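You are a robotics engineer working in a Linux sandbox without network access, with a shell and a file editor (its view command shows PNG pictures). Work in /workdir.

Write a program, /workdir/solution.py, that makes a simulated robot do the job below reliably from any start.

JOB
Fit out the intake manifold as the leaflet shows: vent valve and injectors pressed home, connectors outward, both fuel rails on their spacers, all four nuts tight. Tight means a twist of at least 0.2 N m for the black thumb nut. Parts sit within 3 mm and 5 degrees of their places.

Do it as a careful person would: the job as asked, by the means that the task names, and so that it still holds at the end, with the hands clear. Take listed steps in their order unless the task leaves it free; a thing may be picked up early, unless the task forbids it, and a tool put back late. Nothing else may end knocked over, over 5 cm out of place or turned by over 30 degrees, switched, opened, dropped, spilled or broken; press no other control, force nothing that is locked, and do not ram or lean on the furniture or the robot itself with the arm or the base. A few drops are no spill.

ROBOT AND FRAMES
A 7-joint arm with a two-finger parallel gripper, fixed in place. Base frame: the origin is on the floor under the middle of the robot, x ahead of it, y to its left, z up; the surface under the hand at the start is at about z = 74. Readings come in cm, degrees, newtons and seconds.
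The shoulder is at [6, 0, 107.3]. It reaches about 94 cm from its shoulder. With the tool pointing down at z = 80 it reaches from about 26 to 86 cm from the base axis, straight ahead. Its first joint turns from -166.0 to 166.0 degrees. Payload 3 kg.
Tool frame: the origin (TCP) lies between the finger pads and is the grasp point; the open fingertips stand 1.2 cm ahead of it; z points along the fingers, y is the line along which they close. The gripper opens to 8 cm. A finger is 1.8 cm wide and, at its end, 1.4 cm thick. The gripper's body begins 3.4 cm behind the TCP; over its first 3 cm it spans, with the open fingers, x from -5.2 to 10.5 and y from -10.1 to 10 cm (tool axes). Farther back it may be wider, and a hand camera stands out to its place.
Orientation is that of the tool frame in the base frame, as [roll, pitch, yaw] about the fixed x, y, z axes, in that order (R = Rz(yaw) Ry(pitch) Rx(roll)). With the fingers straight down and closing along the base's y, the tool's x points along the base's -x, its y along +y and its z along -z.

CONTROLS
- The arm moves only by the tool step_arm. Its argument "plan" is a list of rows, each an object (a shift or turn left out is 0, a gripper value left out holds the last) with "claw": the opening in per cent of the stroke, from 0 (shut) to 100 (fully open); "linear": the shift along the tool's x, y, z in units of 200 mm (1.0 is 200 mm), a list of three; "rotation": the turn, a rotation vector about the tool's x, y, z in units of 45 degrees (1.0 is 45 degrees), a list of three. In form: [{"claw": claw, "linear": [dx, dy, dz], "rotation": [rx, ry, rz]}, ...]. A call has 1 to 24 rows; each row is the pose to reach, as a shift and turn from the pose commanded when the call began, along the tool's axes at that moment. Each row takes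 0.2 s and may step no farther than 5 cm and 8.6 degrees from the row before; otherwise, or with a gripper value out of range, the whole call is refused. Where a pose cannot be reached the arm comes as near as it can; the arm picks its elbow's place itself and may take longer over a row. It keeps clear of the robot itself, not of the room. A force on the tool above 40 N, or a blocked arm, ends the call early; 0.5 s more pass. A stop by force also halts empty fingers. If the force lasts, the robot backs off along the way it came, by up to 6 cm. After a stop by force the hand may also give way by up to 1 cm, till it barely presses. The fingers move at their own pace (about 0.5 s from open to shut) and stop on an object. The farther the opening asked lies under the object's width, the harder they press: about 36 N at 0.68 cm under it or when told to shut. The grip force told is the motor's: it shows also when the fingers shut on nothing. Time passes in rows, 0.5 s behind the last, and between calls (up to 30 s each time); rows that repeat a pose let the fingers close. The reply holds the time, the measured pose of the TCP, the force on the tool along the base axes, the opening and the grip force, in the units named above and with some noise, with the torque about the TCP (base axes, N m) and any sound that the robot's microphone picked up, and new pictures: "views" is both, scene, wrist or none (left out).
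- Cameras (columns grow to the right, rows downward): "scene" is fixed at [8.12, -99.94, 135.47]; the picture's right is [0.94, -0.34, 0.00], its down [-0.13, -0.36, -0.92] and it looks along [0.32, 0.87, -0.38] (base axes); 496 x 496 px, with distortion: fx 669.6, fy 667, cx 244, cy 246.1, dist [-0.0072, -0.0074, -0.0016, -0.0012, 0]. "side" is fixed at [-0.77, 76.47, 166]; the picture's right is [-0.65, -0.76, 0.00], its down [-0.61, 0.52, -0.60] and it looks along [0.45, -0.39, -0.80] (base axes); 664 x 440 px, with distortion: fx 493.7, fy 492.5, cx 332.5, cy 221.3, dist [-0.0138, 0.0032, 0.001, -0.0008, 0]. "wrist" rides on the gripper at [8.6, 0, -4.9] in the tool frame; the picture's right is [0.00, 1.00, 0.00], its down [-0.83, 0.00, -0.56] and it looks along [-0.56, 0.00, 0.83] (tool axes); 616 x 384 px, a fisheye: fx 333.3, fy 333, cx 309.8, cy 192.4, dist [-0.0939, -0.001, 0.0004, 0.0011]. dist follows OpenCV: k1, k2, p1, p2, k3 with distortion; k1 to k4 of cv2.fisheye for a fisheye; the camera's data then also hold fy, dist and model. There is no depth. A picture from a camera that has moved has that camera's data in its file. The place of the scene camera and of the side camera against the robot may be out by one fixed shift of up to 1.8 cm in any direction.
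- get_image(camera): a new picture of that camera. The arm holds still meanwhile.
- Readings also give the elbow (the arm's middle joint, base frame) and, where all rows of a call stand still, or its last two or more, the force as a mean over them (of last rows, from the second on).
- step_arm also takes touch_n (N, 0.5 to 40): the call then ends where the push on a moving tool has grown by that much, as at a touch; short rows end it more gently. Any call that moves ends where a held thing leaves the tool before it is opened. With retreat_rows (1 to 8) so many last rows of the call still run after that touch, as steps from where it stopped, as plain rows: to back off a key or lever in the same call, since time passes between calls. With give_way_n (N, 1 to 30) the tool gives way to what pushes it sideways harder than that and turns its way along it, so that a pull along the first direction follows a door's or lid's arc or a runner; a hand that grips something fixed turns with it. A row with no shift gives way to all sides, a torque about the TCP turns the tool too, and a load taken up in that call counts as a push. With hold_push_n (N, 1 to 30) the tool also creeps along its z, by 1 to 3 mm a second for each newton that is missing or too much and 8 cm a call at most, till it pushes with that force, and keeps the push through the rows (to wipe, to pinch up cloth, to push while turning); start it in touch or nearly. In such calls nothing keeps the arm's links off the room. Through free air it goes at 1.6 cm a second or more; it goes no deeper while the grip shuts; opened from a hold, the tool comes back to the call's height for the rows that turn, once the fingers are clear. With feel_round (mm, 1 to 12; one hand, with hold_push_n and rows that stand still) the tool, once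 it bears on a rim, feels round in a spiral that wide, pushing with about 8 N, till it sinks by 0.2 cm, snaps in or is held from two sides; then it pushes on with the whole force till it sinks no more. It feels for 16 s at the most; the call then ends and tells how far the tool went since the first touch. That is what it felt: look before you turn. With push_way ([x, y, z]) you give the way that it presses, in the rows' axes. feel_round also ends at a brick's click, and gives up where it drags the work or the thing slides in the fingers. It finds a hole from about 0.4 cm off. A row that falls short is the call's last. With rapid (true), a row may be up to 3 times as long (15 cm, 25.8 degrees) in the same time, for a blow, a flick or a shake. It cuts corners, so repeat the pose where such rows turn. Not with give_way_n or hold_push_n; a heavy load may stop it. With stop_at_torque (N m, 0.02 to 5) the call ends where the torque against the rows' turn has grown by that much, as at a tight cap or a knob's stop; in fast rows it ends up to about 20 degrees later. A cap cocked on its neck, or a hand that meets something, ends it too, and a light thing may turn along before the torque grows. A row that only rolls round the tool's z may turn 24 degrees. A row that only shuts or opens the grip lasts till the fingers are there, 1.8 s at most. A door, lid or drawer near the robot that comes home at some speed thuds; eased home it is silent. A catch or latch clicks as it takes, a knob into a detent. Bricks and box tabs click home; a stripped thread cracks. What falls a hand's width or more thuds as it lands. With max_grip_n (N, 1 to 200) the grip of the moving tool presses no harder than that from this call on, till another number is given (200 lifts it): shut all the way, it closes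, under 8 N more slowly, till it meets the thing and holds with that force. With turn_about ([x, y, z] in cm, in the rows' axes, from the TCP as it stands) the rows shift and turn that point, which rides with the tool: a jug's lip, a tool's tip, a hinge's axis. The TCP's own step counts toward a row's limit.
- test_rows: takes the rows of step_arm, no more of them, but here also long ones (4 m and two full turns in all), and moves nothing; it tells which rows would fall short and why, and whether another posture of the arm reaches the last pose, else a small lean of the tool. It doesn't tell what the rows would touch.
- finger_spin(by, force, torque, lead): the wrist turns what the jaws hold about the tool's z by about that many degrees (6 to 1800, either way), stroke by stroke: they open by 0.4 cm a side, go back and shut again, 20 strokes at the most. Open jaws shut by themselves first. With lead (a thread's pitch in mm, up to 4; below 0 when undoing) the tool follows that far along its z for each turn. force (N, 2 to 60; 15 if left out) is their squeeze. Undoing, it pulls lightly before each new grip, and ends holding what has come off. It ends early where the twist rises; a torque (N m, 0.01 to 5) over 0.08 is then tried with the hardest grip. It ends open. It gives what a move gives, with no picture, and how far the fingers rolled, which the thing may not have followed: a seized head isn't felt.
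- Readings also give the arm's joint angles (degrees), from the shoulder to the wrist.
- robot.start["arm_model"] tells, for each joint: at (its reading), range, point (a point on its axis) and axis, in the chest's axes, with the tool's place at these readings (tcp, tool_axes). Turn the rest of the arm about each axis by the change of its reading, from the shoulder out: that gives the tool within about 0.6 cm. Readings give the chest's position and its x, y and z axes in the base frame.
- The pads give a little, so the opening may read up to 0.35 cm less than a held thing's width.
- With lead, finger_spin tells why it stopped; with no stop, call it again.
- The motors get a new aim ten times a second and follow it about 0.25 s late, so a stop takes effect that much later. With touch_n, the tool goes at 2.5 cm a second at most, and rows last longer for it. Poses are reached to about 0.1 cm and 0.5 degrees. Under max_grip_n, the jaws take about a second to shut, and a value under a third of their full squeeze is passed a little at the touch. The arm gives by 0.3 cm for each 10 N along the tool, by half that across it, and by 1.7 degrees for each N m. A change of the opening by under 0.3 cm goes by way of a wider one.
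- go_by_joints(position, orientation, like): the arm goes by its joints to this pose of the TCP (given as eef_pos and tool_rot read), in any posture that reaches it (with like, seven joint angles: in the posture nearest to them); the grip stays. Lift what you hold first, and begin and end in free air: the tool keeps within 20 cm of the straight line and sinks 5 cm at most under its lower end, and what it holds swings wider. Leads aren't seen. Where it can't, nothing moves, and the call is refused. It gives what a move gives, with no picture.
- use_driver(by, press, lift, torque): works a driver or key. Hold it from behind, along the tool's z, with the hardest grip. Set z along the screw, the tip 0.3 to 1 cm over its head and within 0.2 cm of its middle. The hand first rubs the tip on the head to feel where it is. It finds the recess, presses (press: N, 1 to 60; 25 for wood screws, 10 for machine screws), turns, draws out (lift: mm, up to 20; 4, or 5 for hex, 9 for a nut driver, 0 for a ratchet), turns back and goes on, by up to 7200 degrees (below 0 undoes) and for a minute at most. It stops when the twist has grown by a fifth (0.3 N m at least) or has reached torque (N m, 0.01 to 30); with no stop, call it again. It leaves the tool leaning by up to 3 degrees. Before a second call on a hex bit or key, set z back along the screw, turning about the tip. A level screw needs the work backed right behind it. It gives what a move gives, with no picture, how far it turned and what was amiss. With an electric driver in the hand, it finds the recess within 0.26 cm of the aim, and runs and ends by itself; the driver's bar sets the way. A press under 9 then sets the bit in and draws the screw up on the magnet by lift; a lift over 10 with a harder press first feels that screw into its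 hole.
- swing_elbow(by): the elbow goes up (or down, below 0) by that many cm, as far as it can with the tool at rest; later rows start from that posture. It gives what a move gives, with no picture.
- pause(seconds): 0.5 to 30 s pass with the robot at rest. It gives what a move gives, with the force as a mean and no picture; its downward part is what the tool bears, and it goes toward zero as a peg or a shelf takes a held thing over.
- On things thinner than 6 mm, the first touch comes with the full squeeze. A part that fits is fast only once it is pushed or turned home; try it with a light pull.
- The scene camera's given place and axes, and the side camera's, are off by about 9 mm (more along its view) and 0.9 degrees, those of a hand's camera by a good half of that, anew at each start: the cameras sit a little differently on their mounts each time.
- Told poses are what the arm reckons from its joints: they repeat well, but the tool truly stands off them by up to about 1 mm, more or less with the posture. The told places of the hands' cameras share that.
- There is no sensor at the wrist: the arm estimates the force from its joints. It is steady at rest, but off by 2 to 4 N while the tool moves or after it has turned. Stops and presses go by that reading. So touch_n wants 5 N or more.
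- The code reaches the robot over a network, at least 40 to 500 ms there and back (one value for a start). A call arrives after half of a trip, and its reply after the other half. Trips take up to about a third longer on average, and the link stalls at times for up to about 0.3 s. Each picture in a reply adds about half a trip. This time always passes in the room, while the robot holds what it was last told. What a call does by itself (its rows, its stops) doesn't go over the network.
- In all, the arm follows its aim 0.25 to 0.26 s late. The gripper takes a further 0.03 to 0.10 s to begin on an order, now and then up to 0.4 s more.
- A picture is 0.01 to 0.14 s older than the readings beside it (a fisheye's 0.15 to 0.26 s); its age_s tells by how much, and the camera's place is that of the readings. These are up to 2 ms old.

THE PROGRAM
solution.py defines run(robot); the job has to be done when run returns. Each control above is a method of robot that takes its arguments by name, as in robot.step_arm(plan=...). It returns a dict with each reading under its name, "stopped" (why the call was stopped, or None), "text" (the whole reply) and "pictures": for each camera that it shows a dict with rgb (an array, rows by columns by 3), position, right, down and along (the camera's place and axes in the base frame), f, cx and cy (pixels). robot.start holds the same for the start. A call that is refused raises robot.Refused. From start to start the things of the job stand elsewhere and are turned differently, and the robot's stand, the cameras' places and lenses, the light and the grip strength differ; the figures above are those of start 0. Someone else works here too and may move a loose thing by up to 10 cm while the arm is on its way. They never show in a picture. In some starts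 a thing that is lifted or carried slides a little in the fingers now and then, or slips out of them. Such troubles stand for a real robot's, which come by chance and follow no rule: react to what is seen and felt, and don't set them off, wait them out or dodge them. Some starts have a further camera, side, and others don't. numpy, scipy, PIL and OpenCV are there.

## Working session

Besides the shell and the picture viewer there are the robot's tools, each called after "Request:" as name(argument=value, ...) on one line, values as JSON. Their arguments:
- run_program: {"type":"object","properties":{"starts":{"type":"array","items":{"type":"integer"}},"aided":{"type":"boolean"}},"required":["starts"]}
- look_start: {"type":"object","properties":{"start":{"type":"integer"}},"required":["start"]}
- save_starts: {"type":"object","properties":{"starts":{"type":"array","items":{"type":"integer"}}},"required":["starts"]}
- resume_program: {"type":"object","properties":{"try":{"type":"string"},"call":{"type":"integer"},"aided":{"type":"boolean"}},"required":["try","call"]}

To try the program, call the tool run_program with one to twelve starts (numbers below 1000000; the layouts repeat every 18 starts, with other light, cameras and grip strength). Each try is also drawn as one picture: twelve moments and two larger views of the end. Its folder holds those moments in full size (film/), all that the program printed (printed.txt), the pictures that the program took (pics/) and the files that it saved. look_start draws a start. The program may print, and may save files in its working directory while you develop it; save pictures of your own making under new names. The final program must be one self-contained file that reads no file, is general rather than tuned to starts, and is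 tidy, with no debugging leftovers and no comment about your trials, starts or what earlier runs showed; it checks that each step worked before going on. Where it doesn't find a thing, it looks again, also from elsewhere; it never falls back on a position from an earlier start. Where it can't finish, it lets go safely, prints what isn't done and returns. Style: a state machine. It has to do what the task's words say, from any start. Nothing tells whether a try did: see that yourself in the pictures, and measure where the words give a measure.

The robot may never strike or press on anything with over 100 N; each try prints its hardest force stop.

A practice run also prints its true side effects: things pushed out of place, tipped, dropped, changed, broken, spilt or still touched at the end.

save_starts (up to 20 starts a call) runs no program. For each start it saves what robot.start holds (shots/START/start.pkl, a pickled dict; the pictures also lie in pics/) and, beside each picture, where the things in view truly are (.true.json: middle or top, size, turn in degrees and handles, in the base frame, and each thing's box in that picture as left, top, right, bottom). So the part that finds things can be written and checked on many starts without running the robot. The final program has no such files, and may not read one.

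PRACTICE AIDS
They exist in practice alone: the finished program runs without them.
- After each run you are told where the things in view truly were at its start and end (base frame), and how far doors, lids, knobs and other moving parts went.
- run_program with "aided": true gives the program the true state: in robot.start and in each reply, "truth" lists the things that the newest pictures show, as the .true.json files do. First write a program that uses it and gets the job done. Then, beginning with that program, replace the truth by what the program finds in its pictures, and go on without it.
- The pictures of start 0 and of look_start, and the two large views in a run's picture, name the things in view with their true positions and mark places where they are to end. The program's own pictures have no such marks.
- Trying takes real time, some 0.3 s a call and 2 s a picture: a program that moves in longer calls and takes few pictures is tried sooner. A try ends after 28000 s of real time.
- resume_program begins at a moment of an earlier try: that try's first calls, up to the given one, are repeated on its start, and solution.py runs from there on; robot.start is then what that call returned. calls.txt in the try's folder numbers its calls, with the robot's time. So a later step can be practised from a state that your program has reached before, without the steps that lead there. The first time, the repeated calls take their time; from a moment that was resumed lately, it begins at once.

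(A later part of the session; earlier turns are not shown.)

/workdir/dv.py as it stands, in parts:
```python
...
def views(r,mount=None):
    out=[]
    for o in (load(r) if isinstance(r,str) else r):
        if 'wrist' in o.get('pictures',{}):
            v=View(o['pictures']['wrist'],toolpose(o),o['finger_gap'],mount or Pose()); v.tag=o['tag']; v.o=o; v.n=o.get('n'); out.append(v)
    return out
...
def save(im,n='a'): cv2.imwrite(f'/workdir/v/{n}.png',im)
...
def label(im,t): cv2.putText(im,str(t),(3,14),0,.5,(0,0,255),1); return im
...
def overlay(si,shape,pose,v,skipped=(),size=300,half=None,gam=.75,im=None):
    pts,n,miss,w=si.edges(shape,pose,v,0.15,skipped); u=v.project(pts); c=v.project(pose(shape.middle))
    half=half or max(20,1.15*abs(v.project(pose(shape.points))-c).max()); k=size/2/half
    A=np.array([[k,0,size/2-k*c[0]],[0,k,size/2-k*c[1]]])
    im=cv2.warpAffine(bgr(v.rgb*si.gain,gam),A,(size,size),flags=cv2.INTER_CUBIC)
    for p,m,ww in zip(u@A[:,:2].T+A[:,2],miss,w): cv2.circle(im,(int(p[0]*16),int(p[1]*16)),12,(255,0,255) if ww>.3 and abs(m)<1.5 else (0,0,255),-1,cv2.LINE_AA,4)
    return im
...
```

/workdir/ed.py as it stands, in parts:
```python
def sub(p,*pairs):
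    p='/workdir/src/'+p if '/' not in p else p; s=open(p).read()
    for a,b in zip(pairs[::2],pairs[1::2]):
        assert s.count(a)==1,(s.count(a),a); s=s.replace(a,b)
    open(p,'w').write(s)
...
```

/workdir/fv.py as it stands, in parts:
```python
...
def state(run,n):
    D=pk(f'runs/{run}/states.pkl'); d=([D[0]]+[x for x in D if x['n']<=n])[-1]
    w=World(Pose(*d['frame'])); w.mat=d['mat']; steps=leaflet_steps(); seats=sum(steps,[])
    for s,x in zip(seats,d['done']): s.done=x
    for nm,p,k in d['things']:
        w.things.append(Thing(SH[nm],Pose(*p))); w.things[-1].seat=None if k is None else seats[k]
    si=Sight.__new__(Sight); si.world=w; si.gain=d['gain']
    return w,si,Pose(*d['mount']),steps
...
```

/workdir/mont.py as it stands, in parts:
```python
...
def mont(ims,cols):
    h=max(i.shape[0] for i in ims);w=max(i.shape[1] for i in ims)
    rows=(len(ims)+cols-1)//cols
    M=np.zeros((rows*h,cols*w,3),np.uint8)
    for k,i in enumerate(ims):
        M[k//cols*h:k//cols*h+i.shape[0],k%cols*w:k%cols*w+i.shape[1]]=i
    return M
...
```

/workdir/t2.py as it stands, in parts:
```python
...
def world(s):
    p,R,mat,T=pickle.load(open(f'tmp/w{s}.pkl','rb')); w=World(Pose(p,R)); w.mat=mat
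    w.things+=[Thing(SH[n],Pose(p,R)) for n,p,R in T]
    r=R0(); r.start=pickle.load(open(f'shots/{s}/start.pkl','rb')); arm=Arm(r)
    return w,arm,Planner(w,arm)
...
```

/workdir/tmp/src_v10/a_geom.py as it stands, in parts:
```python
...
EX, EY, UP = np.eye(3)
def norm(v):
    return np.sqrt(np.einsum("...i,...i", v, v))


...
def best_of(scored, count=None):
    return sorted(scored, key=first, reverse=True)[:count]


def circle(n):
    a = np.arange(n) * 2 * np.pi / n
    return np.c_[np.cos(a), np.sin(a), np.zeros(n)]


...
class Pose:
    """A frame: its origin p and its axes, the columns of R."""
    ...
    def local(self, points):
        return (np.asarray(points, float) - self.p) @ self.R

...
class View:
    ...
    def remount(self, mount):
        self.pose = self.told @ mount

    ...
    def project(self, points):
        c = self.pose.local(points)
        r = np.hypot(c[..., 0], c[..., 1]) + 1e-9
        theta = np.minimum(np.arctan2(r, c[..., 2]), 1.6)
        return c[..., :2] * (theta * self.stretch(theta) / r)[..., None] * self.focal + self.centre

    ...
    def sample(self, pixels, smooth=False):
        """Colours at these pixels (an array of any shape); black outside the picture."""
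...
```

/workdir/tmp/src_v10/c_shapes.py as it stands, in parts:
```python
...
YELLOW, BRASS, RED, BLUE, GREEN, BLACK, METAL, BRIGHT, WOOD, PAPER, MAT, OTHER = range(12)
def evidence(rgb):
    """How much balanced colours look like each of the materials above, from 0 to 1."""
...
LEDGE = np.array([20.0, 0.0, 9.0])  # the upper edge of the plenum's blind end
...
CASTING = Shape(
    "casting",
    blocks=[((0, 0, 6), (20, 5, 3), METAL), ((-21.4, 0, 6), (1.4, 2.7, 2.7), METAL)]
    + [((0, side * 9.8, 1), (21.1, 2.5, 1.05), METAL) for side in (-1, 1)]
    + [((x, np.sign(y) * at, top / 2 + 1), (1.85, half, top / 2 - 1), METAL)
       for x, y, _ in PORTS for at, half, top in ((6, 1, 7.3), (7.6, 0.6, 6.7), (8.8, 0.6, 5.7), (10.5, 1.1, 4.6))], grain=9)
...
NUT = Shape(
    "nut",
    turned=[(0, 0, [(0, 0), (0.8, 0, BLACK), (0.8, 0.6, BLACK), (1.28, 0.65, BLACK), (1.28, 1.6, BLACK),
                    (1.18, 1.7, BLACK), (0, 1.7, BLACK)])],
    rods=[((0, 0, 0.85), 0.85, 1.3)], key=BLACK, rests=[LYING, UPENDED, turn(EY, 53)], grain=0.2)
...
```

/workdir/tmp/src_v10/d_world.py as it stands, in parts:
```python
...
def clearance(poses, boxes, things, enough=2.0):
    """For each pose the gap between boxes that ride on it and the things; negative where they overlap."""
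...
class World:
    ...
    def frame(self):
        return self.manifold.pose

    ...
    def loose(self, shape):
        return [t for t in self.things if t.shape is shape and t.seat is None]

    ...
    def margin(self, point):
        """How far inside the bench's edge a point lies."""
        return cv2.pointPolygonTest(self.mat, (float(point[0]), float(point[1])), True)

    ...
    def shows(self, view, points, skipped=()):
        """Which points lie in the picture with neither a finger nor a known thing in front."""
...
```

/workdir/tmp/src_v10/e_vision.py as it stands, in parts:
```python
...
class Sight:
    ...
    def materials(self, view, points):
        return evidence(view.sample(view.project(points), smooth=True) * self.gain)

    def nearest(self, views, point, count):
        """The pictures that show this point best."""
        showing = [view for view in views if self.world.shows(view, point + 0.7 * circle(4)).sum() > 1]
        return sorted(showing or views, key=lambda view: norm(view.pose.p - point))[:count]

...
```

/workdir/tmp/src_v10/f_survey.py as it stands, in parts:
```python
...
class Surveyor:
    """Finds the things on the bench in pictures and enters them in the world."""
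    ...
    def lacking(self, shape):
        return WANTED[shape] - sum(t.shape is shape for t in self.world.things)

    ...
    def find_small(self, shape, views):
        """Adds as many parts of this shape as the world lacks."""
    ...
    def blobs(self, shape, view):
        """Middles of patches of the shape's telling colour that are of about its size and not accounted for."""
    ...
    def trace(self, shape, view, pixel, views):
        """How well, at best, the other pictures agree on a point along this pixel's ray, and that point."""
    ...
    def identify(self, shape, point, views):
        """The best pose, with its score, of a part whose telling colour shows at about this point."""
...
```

```bash
cd /workdir && sed -n 75,153p src/d_world.py; sed -n '/^class Surveyor/,$p' src/f_survey.py
```

```text
    return least


def lowest(poses, boxes):
    p, R = stack(poses)
    return p[:, 2] + (R[:, 2] @ boxes[:, :3].T - abs(R[:, 2]) @ boxes[:, 3:6].T).min(1)


class World:
    """What is known to be on the bench."""

    def __init__(self, frame):
        self.manifold, self.casting = Thing(MANIFOLD, frame), Thing(CASTING, frame)
        self.things = [self.manifold, self.casting]
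        self.mat = None  # the outline of the bench's top

    @property
    def frame(self):
        return self.manifold.pose

    @property
    def bench(self):
        return self.frame.p[2]

    @property
    def bulky(self):
        return [t for t in self.things if t.shape is not PEGS]

    def others(self, *skipped):
        return [t for t in self.things if t not in skipped]

    def loose(self, shape):
        return [t for t in self.things if t.shape is shape and t.seat is None]

    def fitted(self, shape):
        return [t for t in self.things if t.shape is shape and t.seat is not None]

    def margin(self, point):
        """How far inside the bench's edge a point lies."""
        return cv2.pointPolygonTest(self.mat, (float(point[0]), float(point[1])), True)

    def floor(self, point):
        """Height of what a thing at this point would lie on."""
        middles, axes, half, _ = solids_of([t for t in self.things if t.shape in (CASTING, RACK, BOARD, BLOCK)])
        drop = enter_boxes(np.einsum("si,sij->sj", point - middles, axes), -axes[:, 2], half).min()
        return max(self.bench, point[2] - drop)

    @staticmethod
    def explains(view, pixel, things):
        """Whether one of these things lies along the pixel's ray."""
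        if not things:
            return False
        middles, axes, half, radius = solids_of(things)
        eye = np.einsum("si,sij->sj", view.pose.p - middles, axes)
        return np.isfinite(enter_boxes(eye, view.ray(pixel) @ axes, half + radius[:, None] * [0.9, 0.9, 0] + 0.1)).any()

    @staticmethod
    def beside_fingers(view, points):
        fingers, rays = hand_boxes(view.gap)[:6], (points - view.pose.p) @ view.tool.R
        return enter_boxes(view.tool.local(view.pose.p) - fingers[:, :3], rays[:, None], fingers[:, 3:] + 0.1).min(1) > 1

    def hidden(self, eye, points, skipped=()):
        """Which points have a known thing in front of them."""
        rays, hidden = points - eye, np.zeros(len(points), bool)
        middles, axes, half, radius = solids_of(self.others(*skipped))
        half = half + radius[:, None] * [0.9, 0.9, 0]
        cone = angle(rays, rays.mean(0)).max() + np.degrees(np.arcsin(np.minimum(1, norm(half) / norm(middles - eye))))
        for k in np.nonzero((angle(middles - eye, rays.mean(0)) < cone) | (norm(half) > norm(middles - eye)))[0]:
            hidden |= enter_boxes((eye - middles[k]) @ axes[k], rays @ axes[k], half[k]) < 1 - 0.3 / norm(rays)
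        return hidden

    def shows(self, view, points, skipped=()):
        """Which points lie in the picture with neither a finger nor a known thing in front."""
        seen = view.holds(view.project(points))
        if seen.any():
            seen[seen] = self.beside_fingers(view, points[seen]) & ~self.hidden(view.pose.p, points[seen], skipped)
        return seen


class Surveyor:
    """Finds the things on the bench in pictures and enters them in the world."""

    def __init__(self, sight):
        self.sight, self.world = sight, sight.world

    def take_stock(self, views):
        """Finds anew all that is not fitted. The leaflet and the holders count as unmoved if they do not show."""
        world, standing = self.world, {shape: self.world.loose(shape) for shape in (LEAFLET, RACK, BOARD, BLOCK)}
        world.things = [t for t in world.things if t.seat is not None or t in (world.manifold, world.casting)]
        chart = Chart(self.sight, views, 1.6)
        world.mat = chart.outline
        sheet = Pose([0, -14, 0], turn(EX, -LEAFLET_LEAN))
        world.things += self.find_large(LEAFLET, 1, chart.rectangles(PAPER, (42, 28)), views, sheet) or standing[LEAFLET]
        chart.blank(world.frame(CASTING.points))
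        for leaflet in world.loose(LEAFLET):
            chart.blank(leaflet.pose(LEAFLET.points * [1.3, 1, 2]))
        for shape, count in ((RAIL, self.lacking(RAIL)), (RACK, 1), (BOARD, 1), (BLOCK, 1)):
            places = chart.rectangles(RED if shape is RAIL else PAPER, 2 * shape.blocks[0, 3:5])
            world.things += self.find_large(shape, count, places, views) or standing.get(shape, [])
            for thing in world.loose(shape):
                chart.blank(thing.pose(shape.points))
        for board in world.loose(BOARD):
            away = (board.pose.R.T @ world.frame.R)[1, 1] > 0
            world.things.append(Thing(PEGS, board.pose @ Pose(R=turn(UP, 0 if away else 180))))
        for shape in (INJECTOR, VALVE, SPACER, NUT):
            self.find_small(shape, views)

    def lacking(self, shape):
        return WANTED[shape] - sum(t.shape is shape for t in self.world.things)

    def find_large(self, shape, count, places, views, offset=Pose()):
        found = []
        for place in places:
            if all(norm(level(t.middle - place.p)) > 6 for t in self.world.things):
                near = self.sight.nearest(views, place(2.5 * UP), 5)
                poses = [self.sight.fit(shape, place @ Pose(R=turn(UP, yaw)) @ offset, near, FLAT,
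                                        reaches=(2.0, 1.0, 0.5, 0.2)) for yaw in (0, 180)]
                found.append(max(((self.sight.match(shape, o, near), o) for o in poses), key=first))
        return [Thing(shape, pose, score) for score, pose in best_of(found, count) if score > 0.42]

    def red_points(self, views):
        """Points in space that look red in most pictures and belong to no known thing."""
        world, clouds = self.world, []
        for view in views:
            pixels = 4 * np.argwhere(evidence(view.smooth[::4, ::4] * self.sight.gain)[..., RED] > 0.6)[:, ::-1]
            clouds += [view.at_height(pixels[::len(pixels) // 500 + 1], world.bench + z) for z in np.arange(0.5, 19, 0.5)]
        points = np.concatenate(clouds + [[world.frame.p]])
        points = points[sum(self.sight.materials(view, points)[:, RED] > 0.5 for view in views) >= max(2, 0.7 * len(views))]
        for thing in world.things:
            if thing.shape in (RAIL, LEAFLET):
                points = points[np.any(abs(thing.pose.local(points) - thing.shape.middle) > np.ptp(thing.shape.points, axis=0) / 2 + 1.5, 1)]
        return np.unique(np.round(points / 0.6), axis=0) * 0.6

    def find_rail(self, views):
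        """Adds a rail, however it lies, along the longest line of red points."""
        def beside(origin, way):
            return points[norm(np.cross(points - origin, way)) < 1.8]

        points, found = self.red_points(views), []
        if len(points) < 50:
            return
        lines = [(a, unit(b - a)) for a, b in np.random.default_rng(0).choice(points, (400, 2)) if norm(b - a) > 8]
        origin, way = max(lines, key=lambda line: len(beside(*line)), default=(points[0], EX))
        for _ in range(3):
            near = beside(origin, way)
            origin, way = near.mean(0), np.linalg.svd(near - near.mean(0), full_matrices=False)[2][0]
        along = np.sort((near - origin) @ way)
        along = max(np.split(along, np.nonzero(np.diff(along) > 5)[0] + 1), key=len)
        places = {round(end - side * RAIL.blocks[0, 3]) for end, side in zip(np.percentile(along, (0.5, 99.5)), (-1, 1))}
        for roll in (0, 270, 180, 30, 330, 60, 300, 90, 135, 225):
            for x, side in itertools.product(places, (-1, 1)):
                across = unit(np.cross(UP, side * way))
                R = np.c_[side * way, across, np.cross(side * way, across)] @ turn(EX, roll)
                pose = self.sight.fit(RAIL, Pose(origin + x * way - R @ RAIL.core, R), views, (1.5, 1, 1, 15, 3, 3),
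                                      axes=R, reaches=(1.5, 0.8, 0.4, 0.2, 0.1))
                doubt = max(ramp(self.ears_seen(pose, views), 0.9, 0.3), lowest([pose], RAIL.boxes)[0] < self.world.bench - 0.8)
                found.append((self.sight.match(RAIL, pose, views) - 0.25 * doubt - 0.05 * max(0, pose.R[2, 1]), pose))
            if max(found, key=first)[0] > 0.72:
                break
        score, pose = max(found, key=first)
        if score > 0.45:
            self.world.things.append(Thing(RAIL, self.refine_rail(pose, views), score, views))

    def refine_rail(self, pose, views):
        """A rail's exact pose; if it lies about flat on the bench, it is taken to do so."""
        for R in turn(UP, heading(pose.R[:, 0])) @ RAIL.rests:
            flat = Pose(pose(RAIL.core) - R @ RAIL.core, R)
            height = lowest([flat], RAIL.boxes)[0] - self.world.bench
            if abs(height) < 0.6 and angle(pose.axis, flat.axis) < 12 and abs(pose.R[2, 0]) < 0.015:
                return self.sight.fit(RAIL, flat.shifted(-height * UP), views, FLAT, reaches=(1.0, 0.5, 0.2, 0.1))
        return self.sight.fit(RAIL, pose, views, (0.6, 0.6, 0.6, 5, 2, 2), axes=pose.R, reaches=(1.0, 0.5, 0.2, 0.1))

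    def ears_seen(self, pose, views):
        """How much of a rail's ears is red where this pose has them, in the picture that agrees least."""
        shares = []
        for view, ear in itertools.product(views, EARS):
            points = pose(ear + 0.5 * UP + 0.72 * circle(16))
            points = points[self.world.shows(view, points)]
            if len(points) > 8 and norm(view.pose.p - points[0]) < 50:
                shares.append(np.mean(self.sight.materials(view, points)[:, RED] > 0.3))
        return min(shares, default=1)

    def find_small(self, shape, views):
        """Adds as many parts of this shape as the world lacks."""
        world, lacking = self.world, self.lacking(shape)
        if lacking <= 0:
            return
        leads = [(*self.trace(shape, view, pixel, views), view, pixel) for view in views for pixel in self.blobs(shape, view)]
        found, tried = [], []
        for support, point, view, pixel in best_of(leads):
            if sum(t.score > 0.62 for t in found) >= lacking + 1 or len(tried) > 3 * lacking + 12 or support < 0.15:
                break
            if sum(norm(point - other) < 1.5 for other in tried) < 2 and not world.explains(view, pixel, found):
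                tried.append(point)
                near = self.sight.nearest(views, point + 0.5 * UP, 4)
                score, pose = self.identify(shape, point, near)
                room = clearance([pose], [(*shape.core, 0.01, 0.01, 0.01)], world.bulky + found)[0]
                if score > 0.45 and room > 0.3 and world.margin(pose(shape.core)) > -0.8:
                    found.append(Thing(shape, pose, score, near))
        world.things += sorted(found, key=lambda t: -t.score)[:lacking]

    def blobs(self, shape, view):
        """Middles of patches of the shape's telling colour that are of about its size and not accounted for."""
        mask = np.uint8(evidence(view.smooth * self.sight.gain)[..., shape.key] > 0.45)
        depth = cv2.GaussianBlur(cv2.distanceTransform(cv2.morphologyEx(mask, cv2.MORPH_CLOSE, np.ones((5, 5))),
                                                       cv2.DIST_L2, 5), (0, 0), 1.5)
        pixels = np.argwhere((depth == cv2.dilate(depth, np.ones((11, 11)))) & (depth > 2))[:, ::-1]
        spots = view.at_height(pixels, self.world.bench + 1)
        radii = depth[pixels[:, 1], pixels[:, 0]] * norm(spots - view.pose.p) / view.focal[0] / shape.radius
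        keep = view.holds(pixels) & (radii > (0.55 if shape is NUT else 0.3)) & (radii < 1.7) & self.world.beside_fingers(view, spots)
        bright = [t for t in self.world.things if t.shape.key not in (WOOD, OTHER)]
        return [pixel for pixel, spot in zip(pixels[keep], spots[keep])
                if self.world.margin(spot) > -2 and not self.world.explains(view, pixel, bright)]

    def trace(self, shape, view, pixel, views):
        """How well, at best, the other pictures agree on a point along this pixel's ray, and that point."""
        heights = np.arange(0.8, 11, 0.3)
        points = view.at_height(pixel, self.world.bench + heights)
        total, count = np.zeros(len(points)), np.zeros(len(points))
        for other in views:
            if norm(other.pose.p - view.pose.p) > 4:
                seen = self.world.shows(other, points) * np.minimum(1, 45 / norm(points - other.pose.p)) ** 3
                total, count = total + seen * self.sight.materials(other, points)[:, shape.key], count + seen
        support = ((total + 0.3) / (count + 1) - 0.02 * heights) * self.world.shows(view, points)
        if shape.key == BLACK:  # the manifold has many dark hollows
            support /= 1 + np.all(abs(self.world.frame.local(points[support.argmax()]))[:2] < CASTING.points.max(0)[:2])
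        return support.max(), points[support.argmax()]

    def centre(self, shape, point, views):
        """The middle of the space about point that has the shape's telling colour in all pictures."""
        points = point + np.mgrid[-6:7, -6:7, -6:10].reshape(3, -1).T * 0.35
        points = points[points[:, 2] > self.world.bench]
        agree, count = 1.0, 0
        for view in views:
            seen = self.world.shows(view, points)
            agree, count = agree * np.where(seen, 0.03 + self.sight.materials(view, points)[:, shape.key], 0.4), count + seen
        for width in (2.5, 1.5):
            point = np.average(points, 0, 1e-12 + agree * (count > 0) * np.exp(-(norm(points - point) / width) ** 2 / 2))
        return point

    def identify(self, shape, point, views):
        """The best pose, with its score, of a part whose telling colour shows at about this point."""
        sight, point, eye, found = self.sight, self.centre(shape, point, views), views[0].pose.p, []
        floors = {round(self.world.floor(point + UP + aside), 2) for aside in circle(5)}
        for floor, rest in itertools.product(floors, shape.rests):
            height = floor + (rest @ shape.mark)[2] - (shape.points @ rest[2]).min()
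            mark = point + (eye - point) * (height - point[2]) / (eye[2] - point[2])
            sectors = [[0]] if shape.round and abs(rest[2, 2]) > 0.9 else np.arange(0, 360, 12).reshape(5, -1)
            groups = [[Pose(mark - R @ shape.mark, R) for R in (turn(UP, yaw) @ rest for yaw in yaws)] for yaws in sectors]
            found.append(sight.choose(shape, groups, views, RESTING, 5 if shape is NUT else 1))
        if max(found, key=first)[0] < 0.6 and len(views) > 1:
            found.append(self.tumble(shape, point, views, -0.04))
        return max(found, key=first)

    def tumble(self, shape, point, views, credit, skipped=()):
        """The same for a part that may be turned any way, with some credit added to the score."""
        rolls = [turn(UP, roll) for roll in range(0, 360, 360 if shape.round else 30)]
        groups = [[Pose(point - R @ shape.mark, R) for R in swing(UP, way) @ rolls] for way in sphere(70)]
        score, pose = self.sight.choose(shape, groups, views, FREE, 12 if shape is NUT else 3, skipped)
        return score + credit, pose
```

```bash
cd /workdir && python3 ls.py 038_start198 618:632 v | cut -c1-140; cat > g44.py <<'E'
from fv import *
run='038_start198'
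w,si,m,steps=state(run,622); V=[v for v in views(run) if 620<v.n<650]
for v in V: v.remount(m)
p=np.array([50.7,11.5,83.8]); ims=[]
for v in V:
    if w.shows(v,p[None])[0]:
        ims.append(label(overlay(si,NUT,Pose(p-.85*UP),v,[],240,half=45),v.n))
save(mont(ims[:12],4))
E
python3 g44.py
```

```text
  #618 1 {max_grip_n: 200} p=[58.85 -25.38 76.0] F=[1.0 -.6 .7] gap=2.51/25
  #619 4 p=[58.83 -25.34 78.98] F=[2.6 -.4 -1.4] gap=2.51/25
== RIGHT nut t=2039
== FIT nut t=2039
placing c0.0 [-11.18 -7.8 12.8] [-11.3 -7.8 14.8] h157 p0 r0
  #620 24 p=[50.96 21.13 91.26] F=[2.0 3.1 -2.7] gap=0.00/19 row 24: the held thing left the tool; the commanded pose is
SETBACK the nut slipped out
== RECOVER nut t=2047
  #621 1 p=[50.96 21.11 91.26] F=[1.8 2.4 -2.9] gap=1.01/0
  #622 4 p=[50.91 21.17 96.8] F=[.9 2.2 -2.0] gap=1.01/0
== SEARCH nut t=2049
  #623 16P p=[50.08 21.78 103.75] F=[1.2 -1.3 -.9] gap=7.96/0
  #624 go_by_joints p=[50.95 19.94 103.73] F=[1.1 2.4 -2.4] gap=7.96/0
  #625 5P p=[50.98 19.94 103.76] F=[1.1 3.2 -2.2] gap=7.96/0
  #626 11P p=[47.88 17.97 114.3] F=[3.8 2.1 -1.0] gap=7.96/0
  #627 go_by_joints p=[54.81 22.88 114.27] F=[.3 4.2 -1.6] gap=7.96/0
  #628 5P p=[54.76 22.86 114.26] F=[-.4 4.1 -1.3] gap=7.96/0
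== SURVEY nut t=2088
  #629 go_by_joints p=[36.36 36.21 114.25] F=[.6 3.5 -1.5] gap=7.96/0
  #630 7P p=[36.41 36.27 103.51] F=[.9 5.8 -1.0] gap=7.96/0
  #631 11P p=[46.76 60.54 102.64] F=[1.7 5.2 -2.3] gap=7.96/0
  #632 13P p=[76.53 39.33 95.37] F=[.5 4.6 -1.8] gap=7.96/0
```

View /workdir/v/a.png

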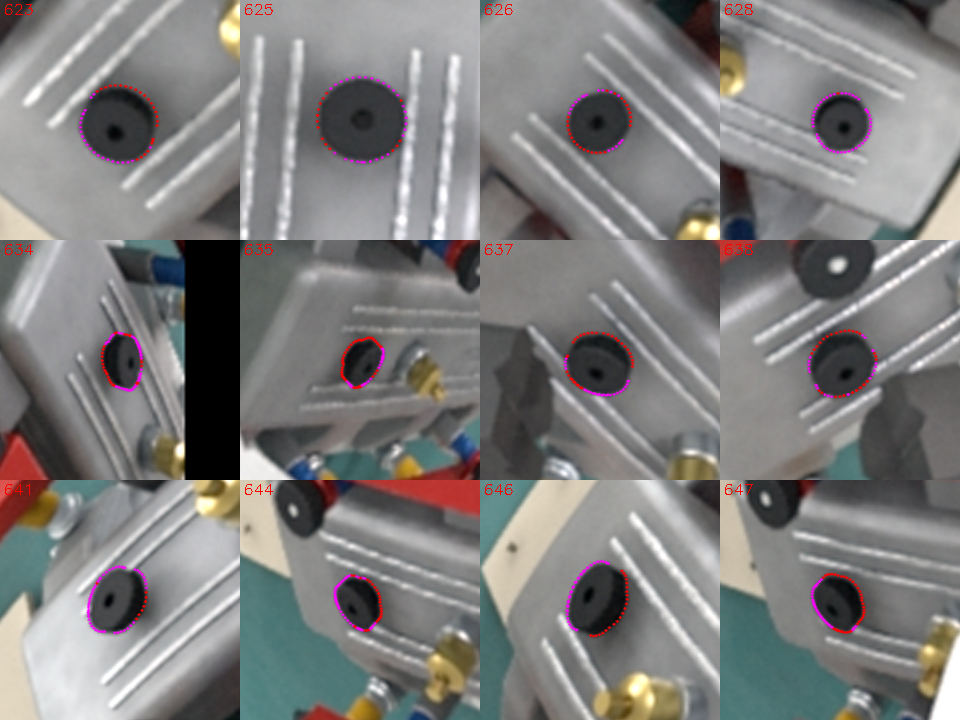

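```bash
cd /workdir && cat > g45.py <<'E'
from fv import *
import time
run='038_start198'
for a,b in ((622,626),(622,629),(629,645),(647,662)):
    w,si,m,steps=state(run,622); V=[v for v in views(run) if a<v.n<b]
    for v in V: v.remount(m)
    w.things=[t for t in w.things if t not in w.loose(NUT)]
    su=Surveyor(si)
    leads = [(*su.trace(NUT, view, pixel, V), view, pixel) for view in V for pixel in su.blobs(NUT, view)]
    print(len(V),len(leads),su.lacking(NUT))
    p=np.array([50.7,11.5,83.8])
    for k,(s,pt,v,px) in enumerate(best_of(leads)):
        if k<3 or norm(v.project(p)-px)<12: print('  ',k,round(s,2),w.frame.local(pt),v.n,norm(v.project(p)-px).round())
    near=si.nearest(V,p,4); s,o=su.identify(NUT,p,near); print('ident',s,w.frame.local(o(NUT.middle)),clearance([o], [(*NUT.core, 0.01, 0.01, 0.01)], w.bulky), [si.materials(v,p[None]+[[.7,0,.8]])[0].round(2) for v in near])
    t=time.time(); su.find_small(NUT,V); print([w.frame.local(t.middle) for t in w.loose(NUT)],time.time()-t)
E
python3 g45.py; grep -n -A22 "^def evidence" src/*.py
```

```text
2 38 1
   0 0.3 [14.28  7.98  2.  ] 625 84.0
   1 0.28 [-12.86  -7.     4.7 ] 625 234.0
   2 0.28 [-3.7  -6.81  5.  ] 625 172.0
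   18 0.24 [12.51  0.02  8.9 ] 623 4.0
   19 0.24 [12.48 -0.16  8.9 ] 625 2.0
ident 0.7219103025469168 [12.46 -0.3   9.77] [0.76] [array([0., 0., 0., 0., 0., 1., 0., 0., 0., 0., 0., 0.], dtype=float32), array([0., 0., 0., 0., 0., 1., 0., 0., 0., 0., 0., 0.], dtype=float32)]
[] 18.08493685722351
4 58 1
   0 0.47 [33.68 -0.63  5.3 ] 628 106.0
   1 0.36 [-3.64  7.93  3.8 ] 625 177.0
   2 0.35 [-10.68   6.79   5.9 ] 626 171.0
   19 0.32 [12.51  0.02  8.9 ] 623 4.0
   20 0.32 [12.48 -0.16  8.9 ] 625 2.0
   22 0.32 [12.18  0.66  8.9 ] 626 7.0
   23 0.32 [12.69 -0.38  8.9 ] 628 1.0
ident 0.7492245068001991 [12.46 -0.3   9.78] [0.77] [array([0., 0., 0., 0., 0., 1., 0., 0., 0., 0., 0., 0.], dtype=float32), array([0., 0., 0., 0., 0., 1., 0., 0., 0., 0., 0., 0.], dtype=float32), array([0., 0., 0., 0., 0., 1., 0., 0., 0., 0., 0., 0.], dtype=float32), array([0., 0., 0., 0., 0., 1., 0., 0., 0., 0., 0., 0.], dtype=float32)]
[] 34.195406675338745
14 93 1
   0 0.7 [ 59.62 -22.89   0.8 ] 639 439.0
   1 0.68 [-60.57   7.44   0.8 ] 642 642.0
   2 0.66 [-60.59   8.42   0.8 ] 642 639.0
   17 0.35 [12.89 -0.78  8.9 ] 641 1.0
   18 0.35 [12.32 -0.07  8.9 ] 644 4.0
   19 0.35 [11.74 -0.53  8.9 ] 634 2.0
ident 0.7238850792874651 [12.51 -0.28  9.82] [0.81] [array([0., 0., 0., 0., 0., 1., 0., 0., 0., 0., 0., 0.], dtype=float32), array([0.  , 0.  , 0.  , 0.  , 0.  , 1.  , 0.  , 0.03, 0.  , 0.  , 0.  , 0.  ], dtype=float32), array([0., 0., 0., 0., 0., 1., 0., 0., 0., 0., 0., 0.], dtype=float32), array([0., 0., 0., 0., 0., 1., 0., 0., 0., 0., 0., 0.], dtype=float32)]
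[] 25.112700700759888
14 170 1
   0 0.7 [-60.64 -16.47   0.8 ] 659 527.0
   1 0.7 [-60.63 -16.62   0.8 ] 659 527.0
   2 0.59 [ 58.76 -23.26   0.8 ] 652 437.0
   18 0.35 [11.84 -0.63  8.9 ] 656 1.0
   19 0.35 [12.94 -0.59  8.9 ] 650 0.0
ident 0.6104812039203903 [12.47 -0.23  9.86] [0.85] [array([0., 0., 0., 0., 0., 1., 0., 0., 0., 0., 0., 0.], dtype=float32), array([0., 0., 0., 0., 0., 1., 0., 0., 0., 0., 0., 0.], dtype=float32), array([0.  , 0.  , 0.  , 0.  , 0.  , 1.  , 0.05, 0.05, 0.  , 0.  , 0.  , 0.  ], dtype=float32), array([0., 0., 0., 0., 0., 1., 0., 0., 0., 0., 0., 0.], dtype=float32)]
[] 22.995242595672607
src/c_shapes.py:6:def evidence(rgb):
src/c_shapes.py-7-    """How much balanced colours look like each of the materials above, from 0 to 1."""
src/c_shapes.py-8-    r, g, b = np.moveaxis(rgb, -1, 0)
src/c_shapes.py-9-    top, least = np.maximum(np.maximum(r, g), b) + 10, np.minimum(np.minimum(r, g), b)
src/c_shapes.py-10-    warm, teal, gold = (r - b) / top, (g - r) / top, (g - b) / top
src/c_shapes.py-11-    tint = np.maximum(abs(warm), abs(teal))
src/c_shapes.py-12-    return np.stack([
src/c_shapes.py-13-        ramp(gold, 0.22, 0.42) * ramp(teal, 0.12, 0),
src/c_shapes.py-14-        ramp(gold, 0.14, 0.26) * ramp(warm, -0.02, 0.1) * ramp(teal, -0.45, -0.3),
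src/c_shapes.py-15-        ramp(teal, -0.3, -0.55) * ramp(gold, 0.3, 0.15),
src/c_shapes.py-16-        ramp(gold, -0.1, -0.28) * ramp(warm, -0.25, -0.45),
src/c_shapes.py-17-        ramp(gold, 0.1, 0.22) * ramp(teal, 0.1, 0.25),
src/c_shapes.py-18-        ramp(top, 130, 90) * ramp(tint, 0.26, 0.15),
src/c_shapes.py-19-        ramp(top, 60, 130) * ramp(tint, 0.28, 0.12),
src/c_shapes.py-20-        ramp(least, 40, 280),
src/c_shapes.py-21-        ramp(least, 80, 120) * ramp(warm, 0.04, 0.1) * ramp(gold, 0.3, 0.2),
src/c_shapes.py-22-        ramp(least, 80, 130) * ramp(tint, 0.22, 0.12),
src/c_shapes.py-23-        ramp(teal, 0.14, 0.24) * ramp(abs(gold), 0.2, 0.12),
src/c_shapes.py-24-        0 * top], -1)
src/c_shapes.py-25-
src/c_shapes.py-26-
src/c_shapes.py-27-class Shape:
src/c_shapes.py-28-    """A thing's outside, made of turned outlines and blocks.
```

```bash
cd /workdir && cat > g46.py <<'E'
from fv import *
import time
run=sys.argv[1]
for r in sys.argv[2:]:
    a,b=map(int,r.split(':'))
    w,si,m,steps=state(run,a); V=[v for v in views(run) if a<v.n<b]
    for v in V: v.remount(m)
    w.things=[t for t in w.things if t not in w.loose(NUT)]
    su=Surveyor(si)
    leads = [(*su.trace(NUT, view, pixel, V), view, pixel) for view in V for pixel in su.blobs(NUT, view)]
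    print(r,len(V),len(leads)); tried=[]
    for k,(s,pt,v,px) in enumerate(best_of(leads)):
        if s<.15: break
        if sum(norm(pt-o)<1.5 for o in tried)>=1: continue
        tried.append(pt)
        rad=2.0*v.focal[0]/norm(pt-v.pose.p)
        ring=evidence(v.sample(px+rad*circle(16)[:,:2],smooth=True)*si.gain)[:,BLACK].mean()
        near=si.nearest(V,pt+.5*UP,4); sc,o=su.identify(NUT,pt,near)
        room=clearance([o], [(*NUT.core, 0.01, 0.01, 0.01)], w.bulky)[0]
        print('  ',k,'%.2f ring %.2f score %.2f room %.1f m%.0f'%(s,ring,sc,room,w.margin(o.p)),w.frame.local(o(NUT.middle)).round(1))
E
python3 g46.py 038_start198 622:626 629:645
```

```text
622:626 2 38
   0 0.30 ring 0.79 score 0.24 room -0.9 m30 [15.2  8.4  1.2]
   1 0.28 ring 0.48 score 0.37 room 1.0 m16 [-13.7  -6.    6.7]
   2 0.28 ring 0.30 score 0.44 room -0.3 m15 [-4.1 -7.3  3.3]
   3 0.27 ring 0.52 score 0.40 room -0.0 m30 [15.   9.1  5.5]
   4 0.27 ring 0.13 score 0.46 room 0.2 m14 [ 6.1 -8.4  6. ]
   5 0.27 ring 0.26 score 0.39 room 1.0 m16 [-13.9  -6.1   6.8]
   7 0.26 ring 0.76 score 0.28 room 0.0 m31 [-3.7  8.5  3.2]
   10 0.26 ring 0.37 score 0.60 room 0.1 m14 [14.5 -7.2  0.9]
   11 0.26 ring 0.60 score 0.35 room -0.8 m30 [15.   8.5  1.3]
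   12 0.26 ring 0.45 score 0.40 room -0.0 m30 [5.2 8.2 6.6]
   13 0.26 ring 0.52 score 0.40 room -0.1 m28 [-10.5   7.1   6.9]
   14 0.25 ring 0.43 score 0.24 room 1.5 m28 [-13.4   6.5   6.9]
   15 0.25 ring 0.57 score 0.43 room 0.3 m27 [8.4 5.3 8.8]
   16 0.24 ring 0.33 score 0.39 room -0.1 m15 [-3.8 -7.1  3.3]
   17 0.24 ring 0.49 score 0.39 room 0.8 m27 [3.2 5.5 9.8]
   18 0.24 ring 0.17 score 0.73 room 0.8 m21 [12.4 -0.3  9.8]
   20 0.24 ring 0.55 score 0.44 room 0.8 m27 [8.4 5.1 9.8]
   21 0.24 ring 0.62 score 0.43 room 0.5 m27 [-10.1   5.4   9.4]
   22 0.24 ring 0.17 score 0.41 room 1.1 m27 [-15.7   5.2  10.1]
   24 0.23 ring 0.48 score 0.47 room -0.8 m29 [7.8 8.3 1.3]
   25 0.23 ring 0.39 score 0.37 room 0.9 m27 [3.2 5.4 9.9]
   27 0.23 ring 0.50 score 0.36 room 1.0 m29 [-6.   7.9  8.1]
   28 0.22 ring 0.52 score 0.36 room 1.1 m27 [ 3.3  5.4 10.1]
   29 0.22 ring 0.46 score 0.36 room 1.1 m29 [-5.7  7.6  8.4]
   30 0.18 ring 0.49 score 0.40 room 1.2 m28 [13.5  5.6 10.1]
   31 0.18 ring 0.13 score 0.42 room 0.3 m13 [-4.7 -8.5  6.6]
   32 0.16 ring 0.44 score 0.34 room 1.1 m29 [-5.5  7.6  8.4]
629:645 14 93
   0 0.70 ring 0.22 score 0.33 room 2.0 m-2 [ 60.6 -23.2  -0.7]
   1 0.68 ring 0.25 score 0.32 room 2.0 m-3 [-61.2   7.4  -0.2]
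   3 0.65 ring 0.29 score 0.37 room 2.0 m-3 [-61.6 -16.6  -0.1]
   4 0.65 ring 0.25 score 0.35 room 2.0 m-3 [-61.6  11.5  -0.5]
   5 0.64 ring 0.26 score 0.31 room 1.3 m33 [12.3 12.2  3.4]
   6 0.62 ring 0.28 score 0.37 room 2.0 m-3 [-61.8  15.1  -0.7]
   7 0.62 ring 0.18 score 0.32 room -0.2 m11 [-16.3 -11.8   8.9]
   8 0.60 ring 0.14 score 0.39 room 2.0 m-3 [-61.3  43.3   0.2]
   9 0.57 ring 0.18 score 0.50 room 2.0 m-3 [17.5 48.1  1.4]
   10 0.51 ring 0.48 score 0.58 room -0.9 m33 [ 5.8 11.1  1.2]
   11 0.42 ring 0.42 score 0.44 room -0.9 m33 [-6.7 11.2  1.1]
   12 0.37 ring 0.44 score 0.54 room -0.2 m33 [-15.9  11.5   2.9]
   13 0.36 ring 0.18 score 0.40 room -0.2 m28 [-11.2   7.1   7. ]
   14 0.35 ring 0.28 score 0.31 room 0.1 m29 [-15.2   7.7   6.8]
   15 0.35 ring 0.24 score 0.39 room 0.8 m15 [-0.9 -5.9  8.3]
   17 0.35 ring 0.00 score 0.73 room 0.8 m21 [12.5 -0.3  9.8]
   20 0.34 ring 0.29 score 0.38 room 0.6 m28 [-10.9   5.6   8.7]
   21 0.34 ring 0.30 score 0.43 room 0.9 m15 [-2.8 -6.3  8.2]
   22 0.34 ring 0.21 score 0.29 room 1.4 m12 [-12.6 -10.    5.4]
   23 0.34 ring 0.53 score 0.33 room 1.6 m15 [13.7 -6.9  9.8]
   25 0.33 ring 0.38 score 0.41 room 1.2 m15 [13.1 -6.9  9.8]
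   27 0.33 ring 0.32 score 0.44 room 0.8 m28 [10.6  6.2  9.8]
   28 0.33 ring 0.34 score 0.40 room 0.5 m17 [-10.2  -5.5   8.5]
   30 0.32 ring 0.19 score 0.39 room 0.9 m15 [-13.2  -5.9   8.5]
   31 0.32 ring 0.32 score 0.42 room 0.1 m17 [-8.5 -5.1  7.9]
   33 0.32 ring 0.32 score 0.25 room 0.6 m28 [2.7 5.6 7.7]
   34 0.32 ring 0.44 score 0.50 room -0.1 m34 [-5.2 11.5  2.6]
   35 0.32 ring 0.35 score 0.29 room 0.6 m28 [9.1 5.6 8.1]
   36 0.32 ring 0.31 score 0.36 room 0.8 m16 [19.6 -5.8  8.4]
   38 0.31 ring 0.60 score 0.31 room 0.6 m28 [-1.1  5.7  8.1]
   39 0.31 ring 0.17 score 0.34 room -0.8 m31 [11.6  9.6  1.2]
   40 0.31 ring 0.57 score 0.42 room -0.8 m31 [15.4 10.6  1.3]
   41 0.31 ring 0.64 score 0.40 room 1.3 m14 [ 3.1 -6.3  9.1]
   42 0.31 ring 0.37 score 0.19 room 2.0 m-2 [ 30.4 -23.2   0.8]
   43 0.30 ring 0.31 score 0.45 room -0.2 m31 [15.1 10.6  3.4]
   44 0.30 ring 0.61 score 0.38 room -0.4 m19 [19.6 -2.5  4.9]
   45 0.30 ring 0.60 score 0.21 room 0.3 m20 [20.3 -1.8  5.6]
   46 0.30 ring 0.18 score 0.45 room -0.1 m12 [-4.  -9.5  3.3]
   47 0.30 ring 0.12 score 0.46 room -0.1 m12 [-4.  -9.5  2.6]
   49 0.30 ring 0.23 score 0.46 room 0.7 m12 [-8.1 -9.7  3.3]
   51 0.29 ring 0.22 score 0.34 room 1.5 m28 [-2.1  6.5  9.8]
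   53 0.29 ring 0.54 score 0.27 room -0.3 m17 [19.2 -4.7  6.4]
   54 0.29 ring 0.25 score 0.29 room 0.9 m28 [3.2 6.3 8.2]
   55 0.29 ring 0.00 score 0.35 room -0.2 m23 [5.9 1.5 8.8]
   57 0.28 ring 0.69 score 0.53 room -0.6 m31 [-18.   10.1   3.2]
   59 0.27 ring 0.70 score 0.40 room -0.5 m30 [-11.1   8.3   5.6]
   60 0.27 ring 0.42 score 0.18 room 0.2 m26 [2.1 5.2 7.8]
   62 0.26 ring 0.39 score 0.58 room -0.8 m33 [ 6.  11.3  1.3]
   63 0.26 ring 0.53 score 0.44 room -0.6 m29 [-11.1   7.5   7.2]
   64 0.26 ring 0.27 score 0.28 room 0.7 m27 [-5.2  5.7  8.2]
   66 0.25 ring 0.55 score 0.48 room -0.2 m32 [-16.1  11.4   3. ]
   67 0.25 ring 0.23 score 0.31 room 1.3 m28 [-13.9   6.4   8.5]
   68 0.25 ring 0.38 score 0.39 room 1.4 m14 [ 3.1 -6.4  9.1]
   69 0.24 ring 0.31 score 0.28 room 1.7 m32 [-14.1  10.9   8. ]
   70 0.23 ring 0.30 score 0.34 room 0.9 m15 [-3.8 -6.1  8.2]
   71 0.23 ring 0.46 score 0.25 room 0.7 m11 [ 14.2 -10.2   3.3]
   72 0.22 ring 0.38 score 0.30 room 0.2 m18 [-20.2  -3.6   6. ]
   73 0.20 ring 0.43 score 0.23 room 0.8 m16 [12.9 -5.   9.8]
   74 0.20 ring 0.48 score 0.42 room 0.8 m15 [-14.2  -6.1   8.1]
   75 0.20 ring 0.53 score 0.37 room -0.5 m14 [18.2 -7.5  3.2]
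   76 0.20 ring 0.30 score 0.32 room 0.8 m15 [15.6 -6.2  8.1]
   77 0.20 ring 0.24 score 0.37 room 0.6 m28 [-11.    5.7   9. ]
   78 0.19 ring 0.15 score 0.46 room -0.2 m12 [ 7.2 -9.9  2.9]
   79 0.18 ring 0.67 score 0.33 room -0.2 m15 [18.1 -6.8  3.2]
   80 0.18 ring 0.47 score 0.22 room 0.8 m20 [-9.5 -1.9  9.8]
   82 0.15 ring 0.38 score 0.41 room -0.3 m21 [ 5.2 -0.3  9.6]
```

```bash
cd /workdir && python3 - <<'E'
from ed import *
sub('f_survey.py','''        if shape.key == BLACK:  # the manifold has many dark hollows
            support /= 1 + np.all(abs(self.world.frame.local(points[support.argmax()]))[:2] < CASTING.points.max(0)[:2])
        return support.max(), points[support.argmax()]
''','''        support, point = support.max(), points[support.argmax()]
        if shape.key == BLACK:  # the manifold has many dark hollows, and it is dark beyond the bench
            u, v, z = abs(self.world.frame.local(point))
            hollow = np.all([u, v] < CASTING.points.max(0)[:2]) and (v > 4.3 or z < LEDGE[2] - 0.5)
            support /= 1 + (hollow or self.world.margin(point) < 0)
        return support, point
''','len(tried) > 3 * lacking + 12','len(tried) > 3 * lacking + 16')
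E
python3 g45.py | grep -v "^ident"; python3 ls.py 038_start197 80:112 v | cut -c1-190; grep -n "limit" runs/038_start197/log.txt | cut -c1-200
```

```text
2 38 1
   0 0.47 [12.51  0.02  8.9 ] 623 4.0
   1 0.47 [12.48 -0.16  8.9 ] 625 2.0
   2 0.3 [14.28  7.98  2.  ] 625 84.0
[array([12.44, -0.31,  9.79])] 20.470905303955078
4 58 1
   0 0.65 [12.51  0.02  8.9 ] 623 4.0
   1 0.65 [12.48 -0.16  8.9 ] 625 2.0
   2 0.65 [12.18  0.66  8.9 ] 626 7.0
   3 0.65 [12.69 -0.38  8.9 ] 628 1.0
[array([12.46, -0.3 ,  9.82])] 35.799299240112305
14 93 1
   0 0.7 [12.89 -0.78  8.9 ] 641 1.0
   1 0.7 [12.32 -0.07  8.9 ] 644 4.0
   2 0.7 [11.74 -0.53  8.9 ] 634 2.0
[array([12.51, -0.28,  9.81])] 29.036791801452637
14 170 1
   0 0.71 [11.84 -0.63  8.9 ] 656 1.0
   1 0.7 [12.94 -0.59  8.9 ] 650 0.0
   2 0.46 [6.14 1.43 8.9 ] 656 46.0
[array([12.5 , -0.23,  9.77])] 25.716713666915894

  #80 15 {touch_n: 7} p=[32.49 13.31 76.8] F=[-1.3 -.9 .4] gap=3.61/0
  #81 1 {max_grip_n: 3} p=[32.48 13.32 76.85] F=[-1.0 -2.2 2.3] gap=1.95/4
  #82 1 {max_grip_n: 200} p=[32.47 13.34 76.83] F=[-1.1 -2.2 4.6] gap=1.81/40
  #83 4 p=[32.42 13.26 79.76] F=[.5 -1.5 -1.8] gap=1.81/41
== RIGHT injector t=240
  #84 24 p=[34.93 -17.98 86.67] F=[.0 .0 -.6] gap=1.81/41
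  #85 15 p=[51.06 -19.69 85.57] F=[-.5 1.6 1.3] gap=1.81/41
  #86 3 {max_grip_n: 3} p=[51.05 -19.68 85.56] F=[-.8 1.4 1.9] gap=1.87/6
  #87 11 {touch_n: 14} p=[51.05 -16.98 86.2] F=[.4 -2.4 -.2] gap=1.87/4
  #88 1 {max_grip_n: 200} p=[51.05 -16.98 86.19] F=[.5 -1.9 -.4] gap=1.81/41
  #89 5P p=[51.02 -17.83 85.56] F=[-.4 -.1 -1.8] gap=1.81/41
hold .76 [-.13 .02 .21] slant -.0 [.11 3.89] at [22.7 .3 10.5] t8 TRUE [-.17 -.17 .06] t8 y11.0/-164
== FIT injector t=257
placing c0.4 [5.59 -10.2 5.] [5.6 -10.1 9.2] h-106 p0 r0
  #90 24 p=[34.9 -11.62 82.0] F=[.5 -1.8 -2.9] gap=1.81/41
  #91 19 p=[40.82 -1.56 87.01] F=[.5 -2.5 -1.9] gap=1.81/42
  #92 5P p=[40.82 -1.59 85.54] F=[-.3 -3.5 -2.7] gap=1.81/40
hold .74 [-.14 .04 .18] slant .2 [.09 1.39] at [5.6 -11.1 10.6] t1 TRUE [-.15 -.05 .11] t0 y-95.0/89
line up [.03 -.11 .03] [.11 1.36]
  #93 3 p=[40.86 -1.73 85.09] F=[.2 -1.6 -2.3] gap=1.81/41
line err [-.07 -.05 .03] [.07 -.11 .06]
  #94 11 {touch_n: 5} p=[40.99 -1.66 84.22] F=[1.2 -2.2 1.2] gap=1.81/41 row 9: TOUCH aske
  #95 4 {hold_push_n: 8 feel_round: 4 push_way: [-.0017453283658983097 .01221698222769534 .9999238466874084]} p=[41.06 -1.61 83.25] F=[-6.7 -.3 6.4] gap=1.81/41 row 4:
felt
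  #96 3 p=[41.09 -1.63 83.2] F=[-4.7 -1.4 4.6] gap=1.81/41 row 3: the force on the tool passed its limit at 43 N (the
SETBACK stopped in row 3: the force on the tool passed its limit at 43 N (the readings are from after the stop); the commanded pose is now the measured one
== RECOVER injector t=278
  #97 1 {max_grip_n: 200} p=[41.09 -1.63 83.2] F=[-3.8 .5 .3] gap=1.81/41
  #98 3 p=[41.17 -1.68 85.19] F=[.8 -.7 -.5] gap=1.81/41 {heard: pop}
== MOVE_ASIDE injector t=280
  #99 24 p=[39.68 -39.8 81.13] F=[.7 -.4 .2] gap=1.81/41
  #100 3 p=[39.92 -40.45 81.14] F=[-.3 .3 -.3] gap=1.81/41
  #101 10 {touch_n: 6} p=[39.88 -40.43 78.24] F=[-.1 -2.4 .1] gap=1.81/42
  #102 1 p=[39.87 -40.43 78.24] F=[-.7 -2.2 -1.0] gap=3.32/0
  #103 4 p=[39.89 -40.5 83.71] F=[1.1 -1.4 -1.3] gap=3.32/0
== SEARCH injector t=293
  #104 24 p=[39.44 -39.86 92.04] F=[-.2 1.1 .8] gap=7.96/0
  #105 12P p=[39.71 -39.01 94.72] F=[-.7 .8 .4] gap=7.96/0
  #106 go_by_joints p=[37.96 -40.31 94.79] F=[.3 .0 1.2] gap=7.96/0
  #107 5P p=[37.97 -40.32 94.79] F=[-.4 -.7 .6] gap=7.96/0
== CHOOSE injector t=308
== PICK injector t=308
  #108 24 p=[33.17 31.69 82.64] F=[.5 -2.5 -.7] gap=4.96/0
  #109 3P p=[33.21 31.74 82.64] F=[.8 -2.0 .0] gap=4.96/0
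confirm 3 .68 [.08 .96] at [-28. -18.5 .9] t90 TRUE [. -.01 .14] t90 y71.0/-112
grasp c2.3 w3.7/5.0 True [-27.7 -17.9 1.5] h-109 p0 r0
  #110 go_by_joints p=[32.99 31.83 82.68] F=[.0 -1.0 -.1] gap=4.96/0
  #111 4 p=[33.06 31.88 82.54] F=[-.2 -1.4 .8] gap=4.96/0
  #112 15 {touch_n: 7} p=[33.08 31.75 75.59] F=[1.0 -.1 -.9] gap=4.96/0
143:  #95 4 {'hold_push_n': 8, 'feel_round': 4, 'push_way': [-0.0017453283658983097, 0.01221698222769534, 0.9999238466874084]} t=277/700(3.9) p=[41.06, -1.61, 83.25] F=[-6.7, -0.3, 6.4] gap=1.81/41 st
145:  #96 3  t=278/701(1.0) p=[41.09, -1.63, 83.2] F=[-4.7, -1.4, 4.6] gap=1.81/41 stopped in row 3: the force on the tool passed its limit at 43 N (the  
146:SETBACK stopped in row 3: the force on the tool passed its limit at 43 N (the readings are from after the stop); the commanded pose is now the measured one
734:  #460 1 {'max_grip_n': 200} t=1241/1866(1.0) p=[70.27, -17.47, 76.14] F=[-0.4, -0.6, 0.0] gap=2.18/41 stopped in row 1: the force on the tool passed its limit at 40 N (the  
```

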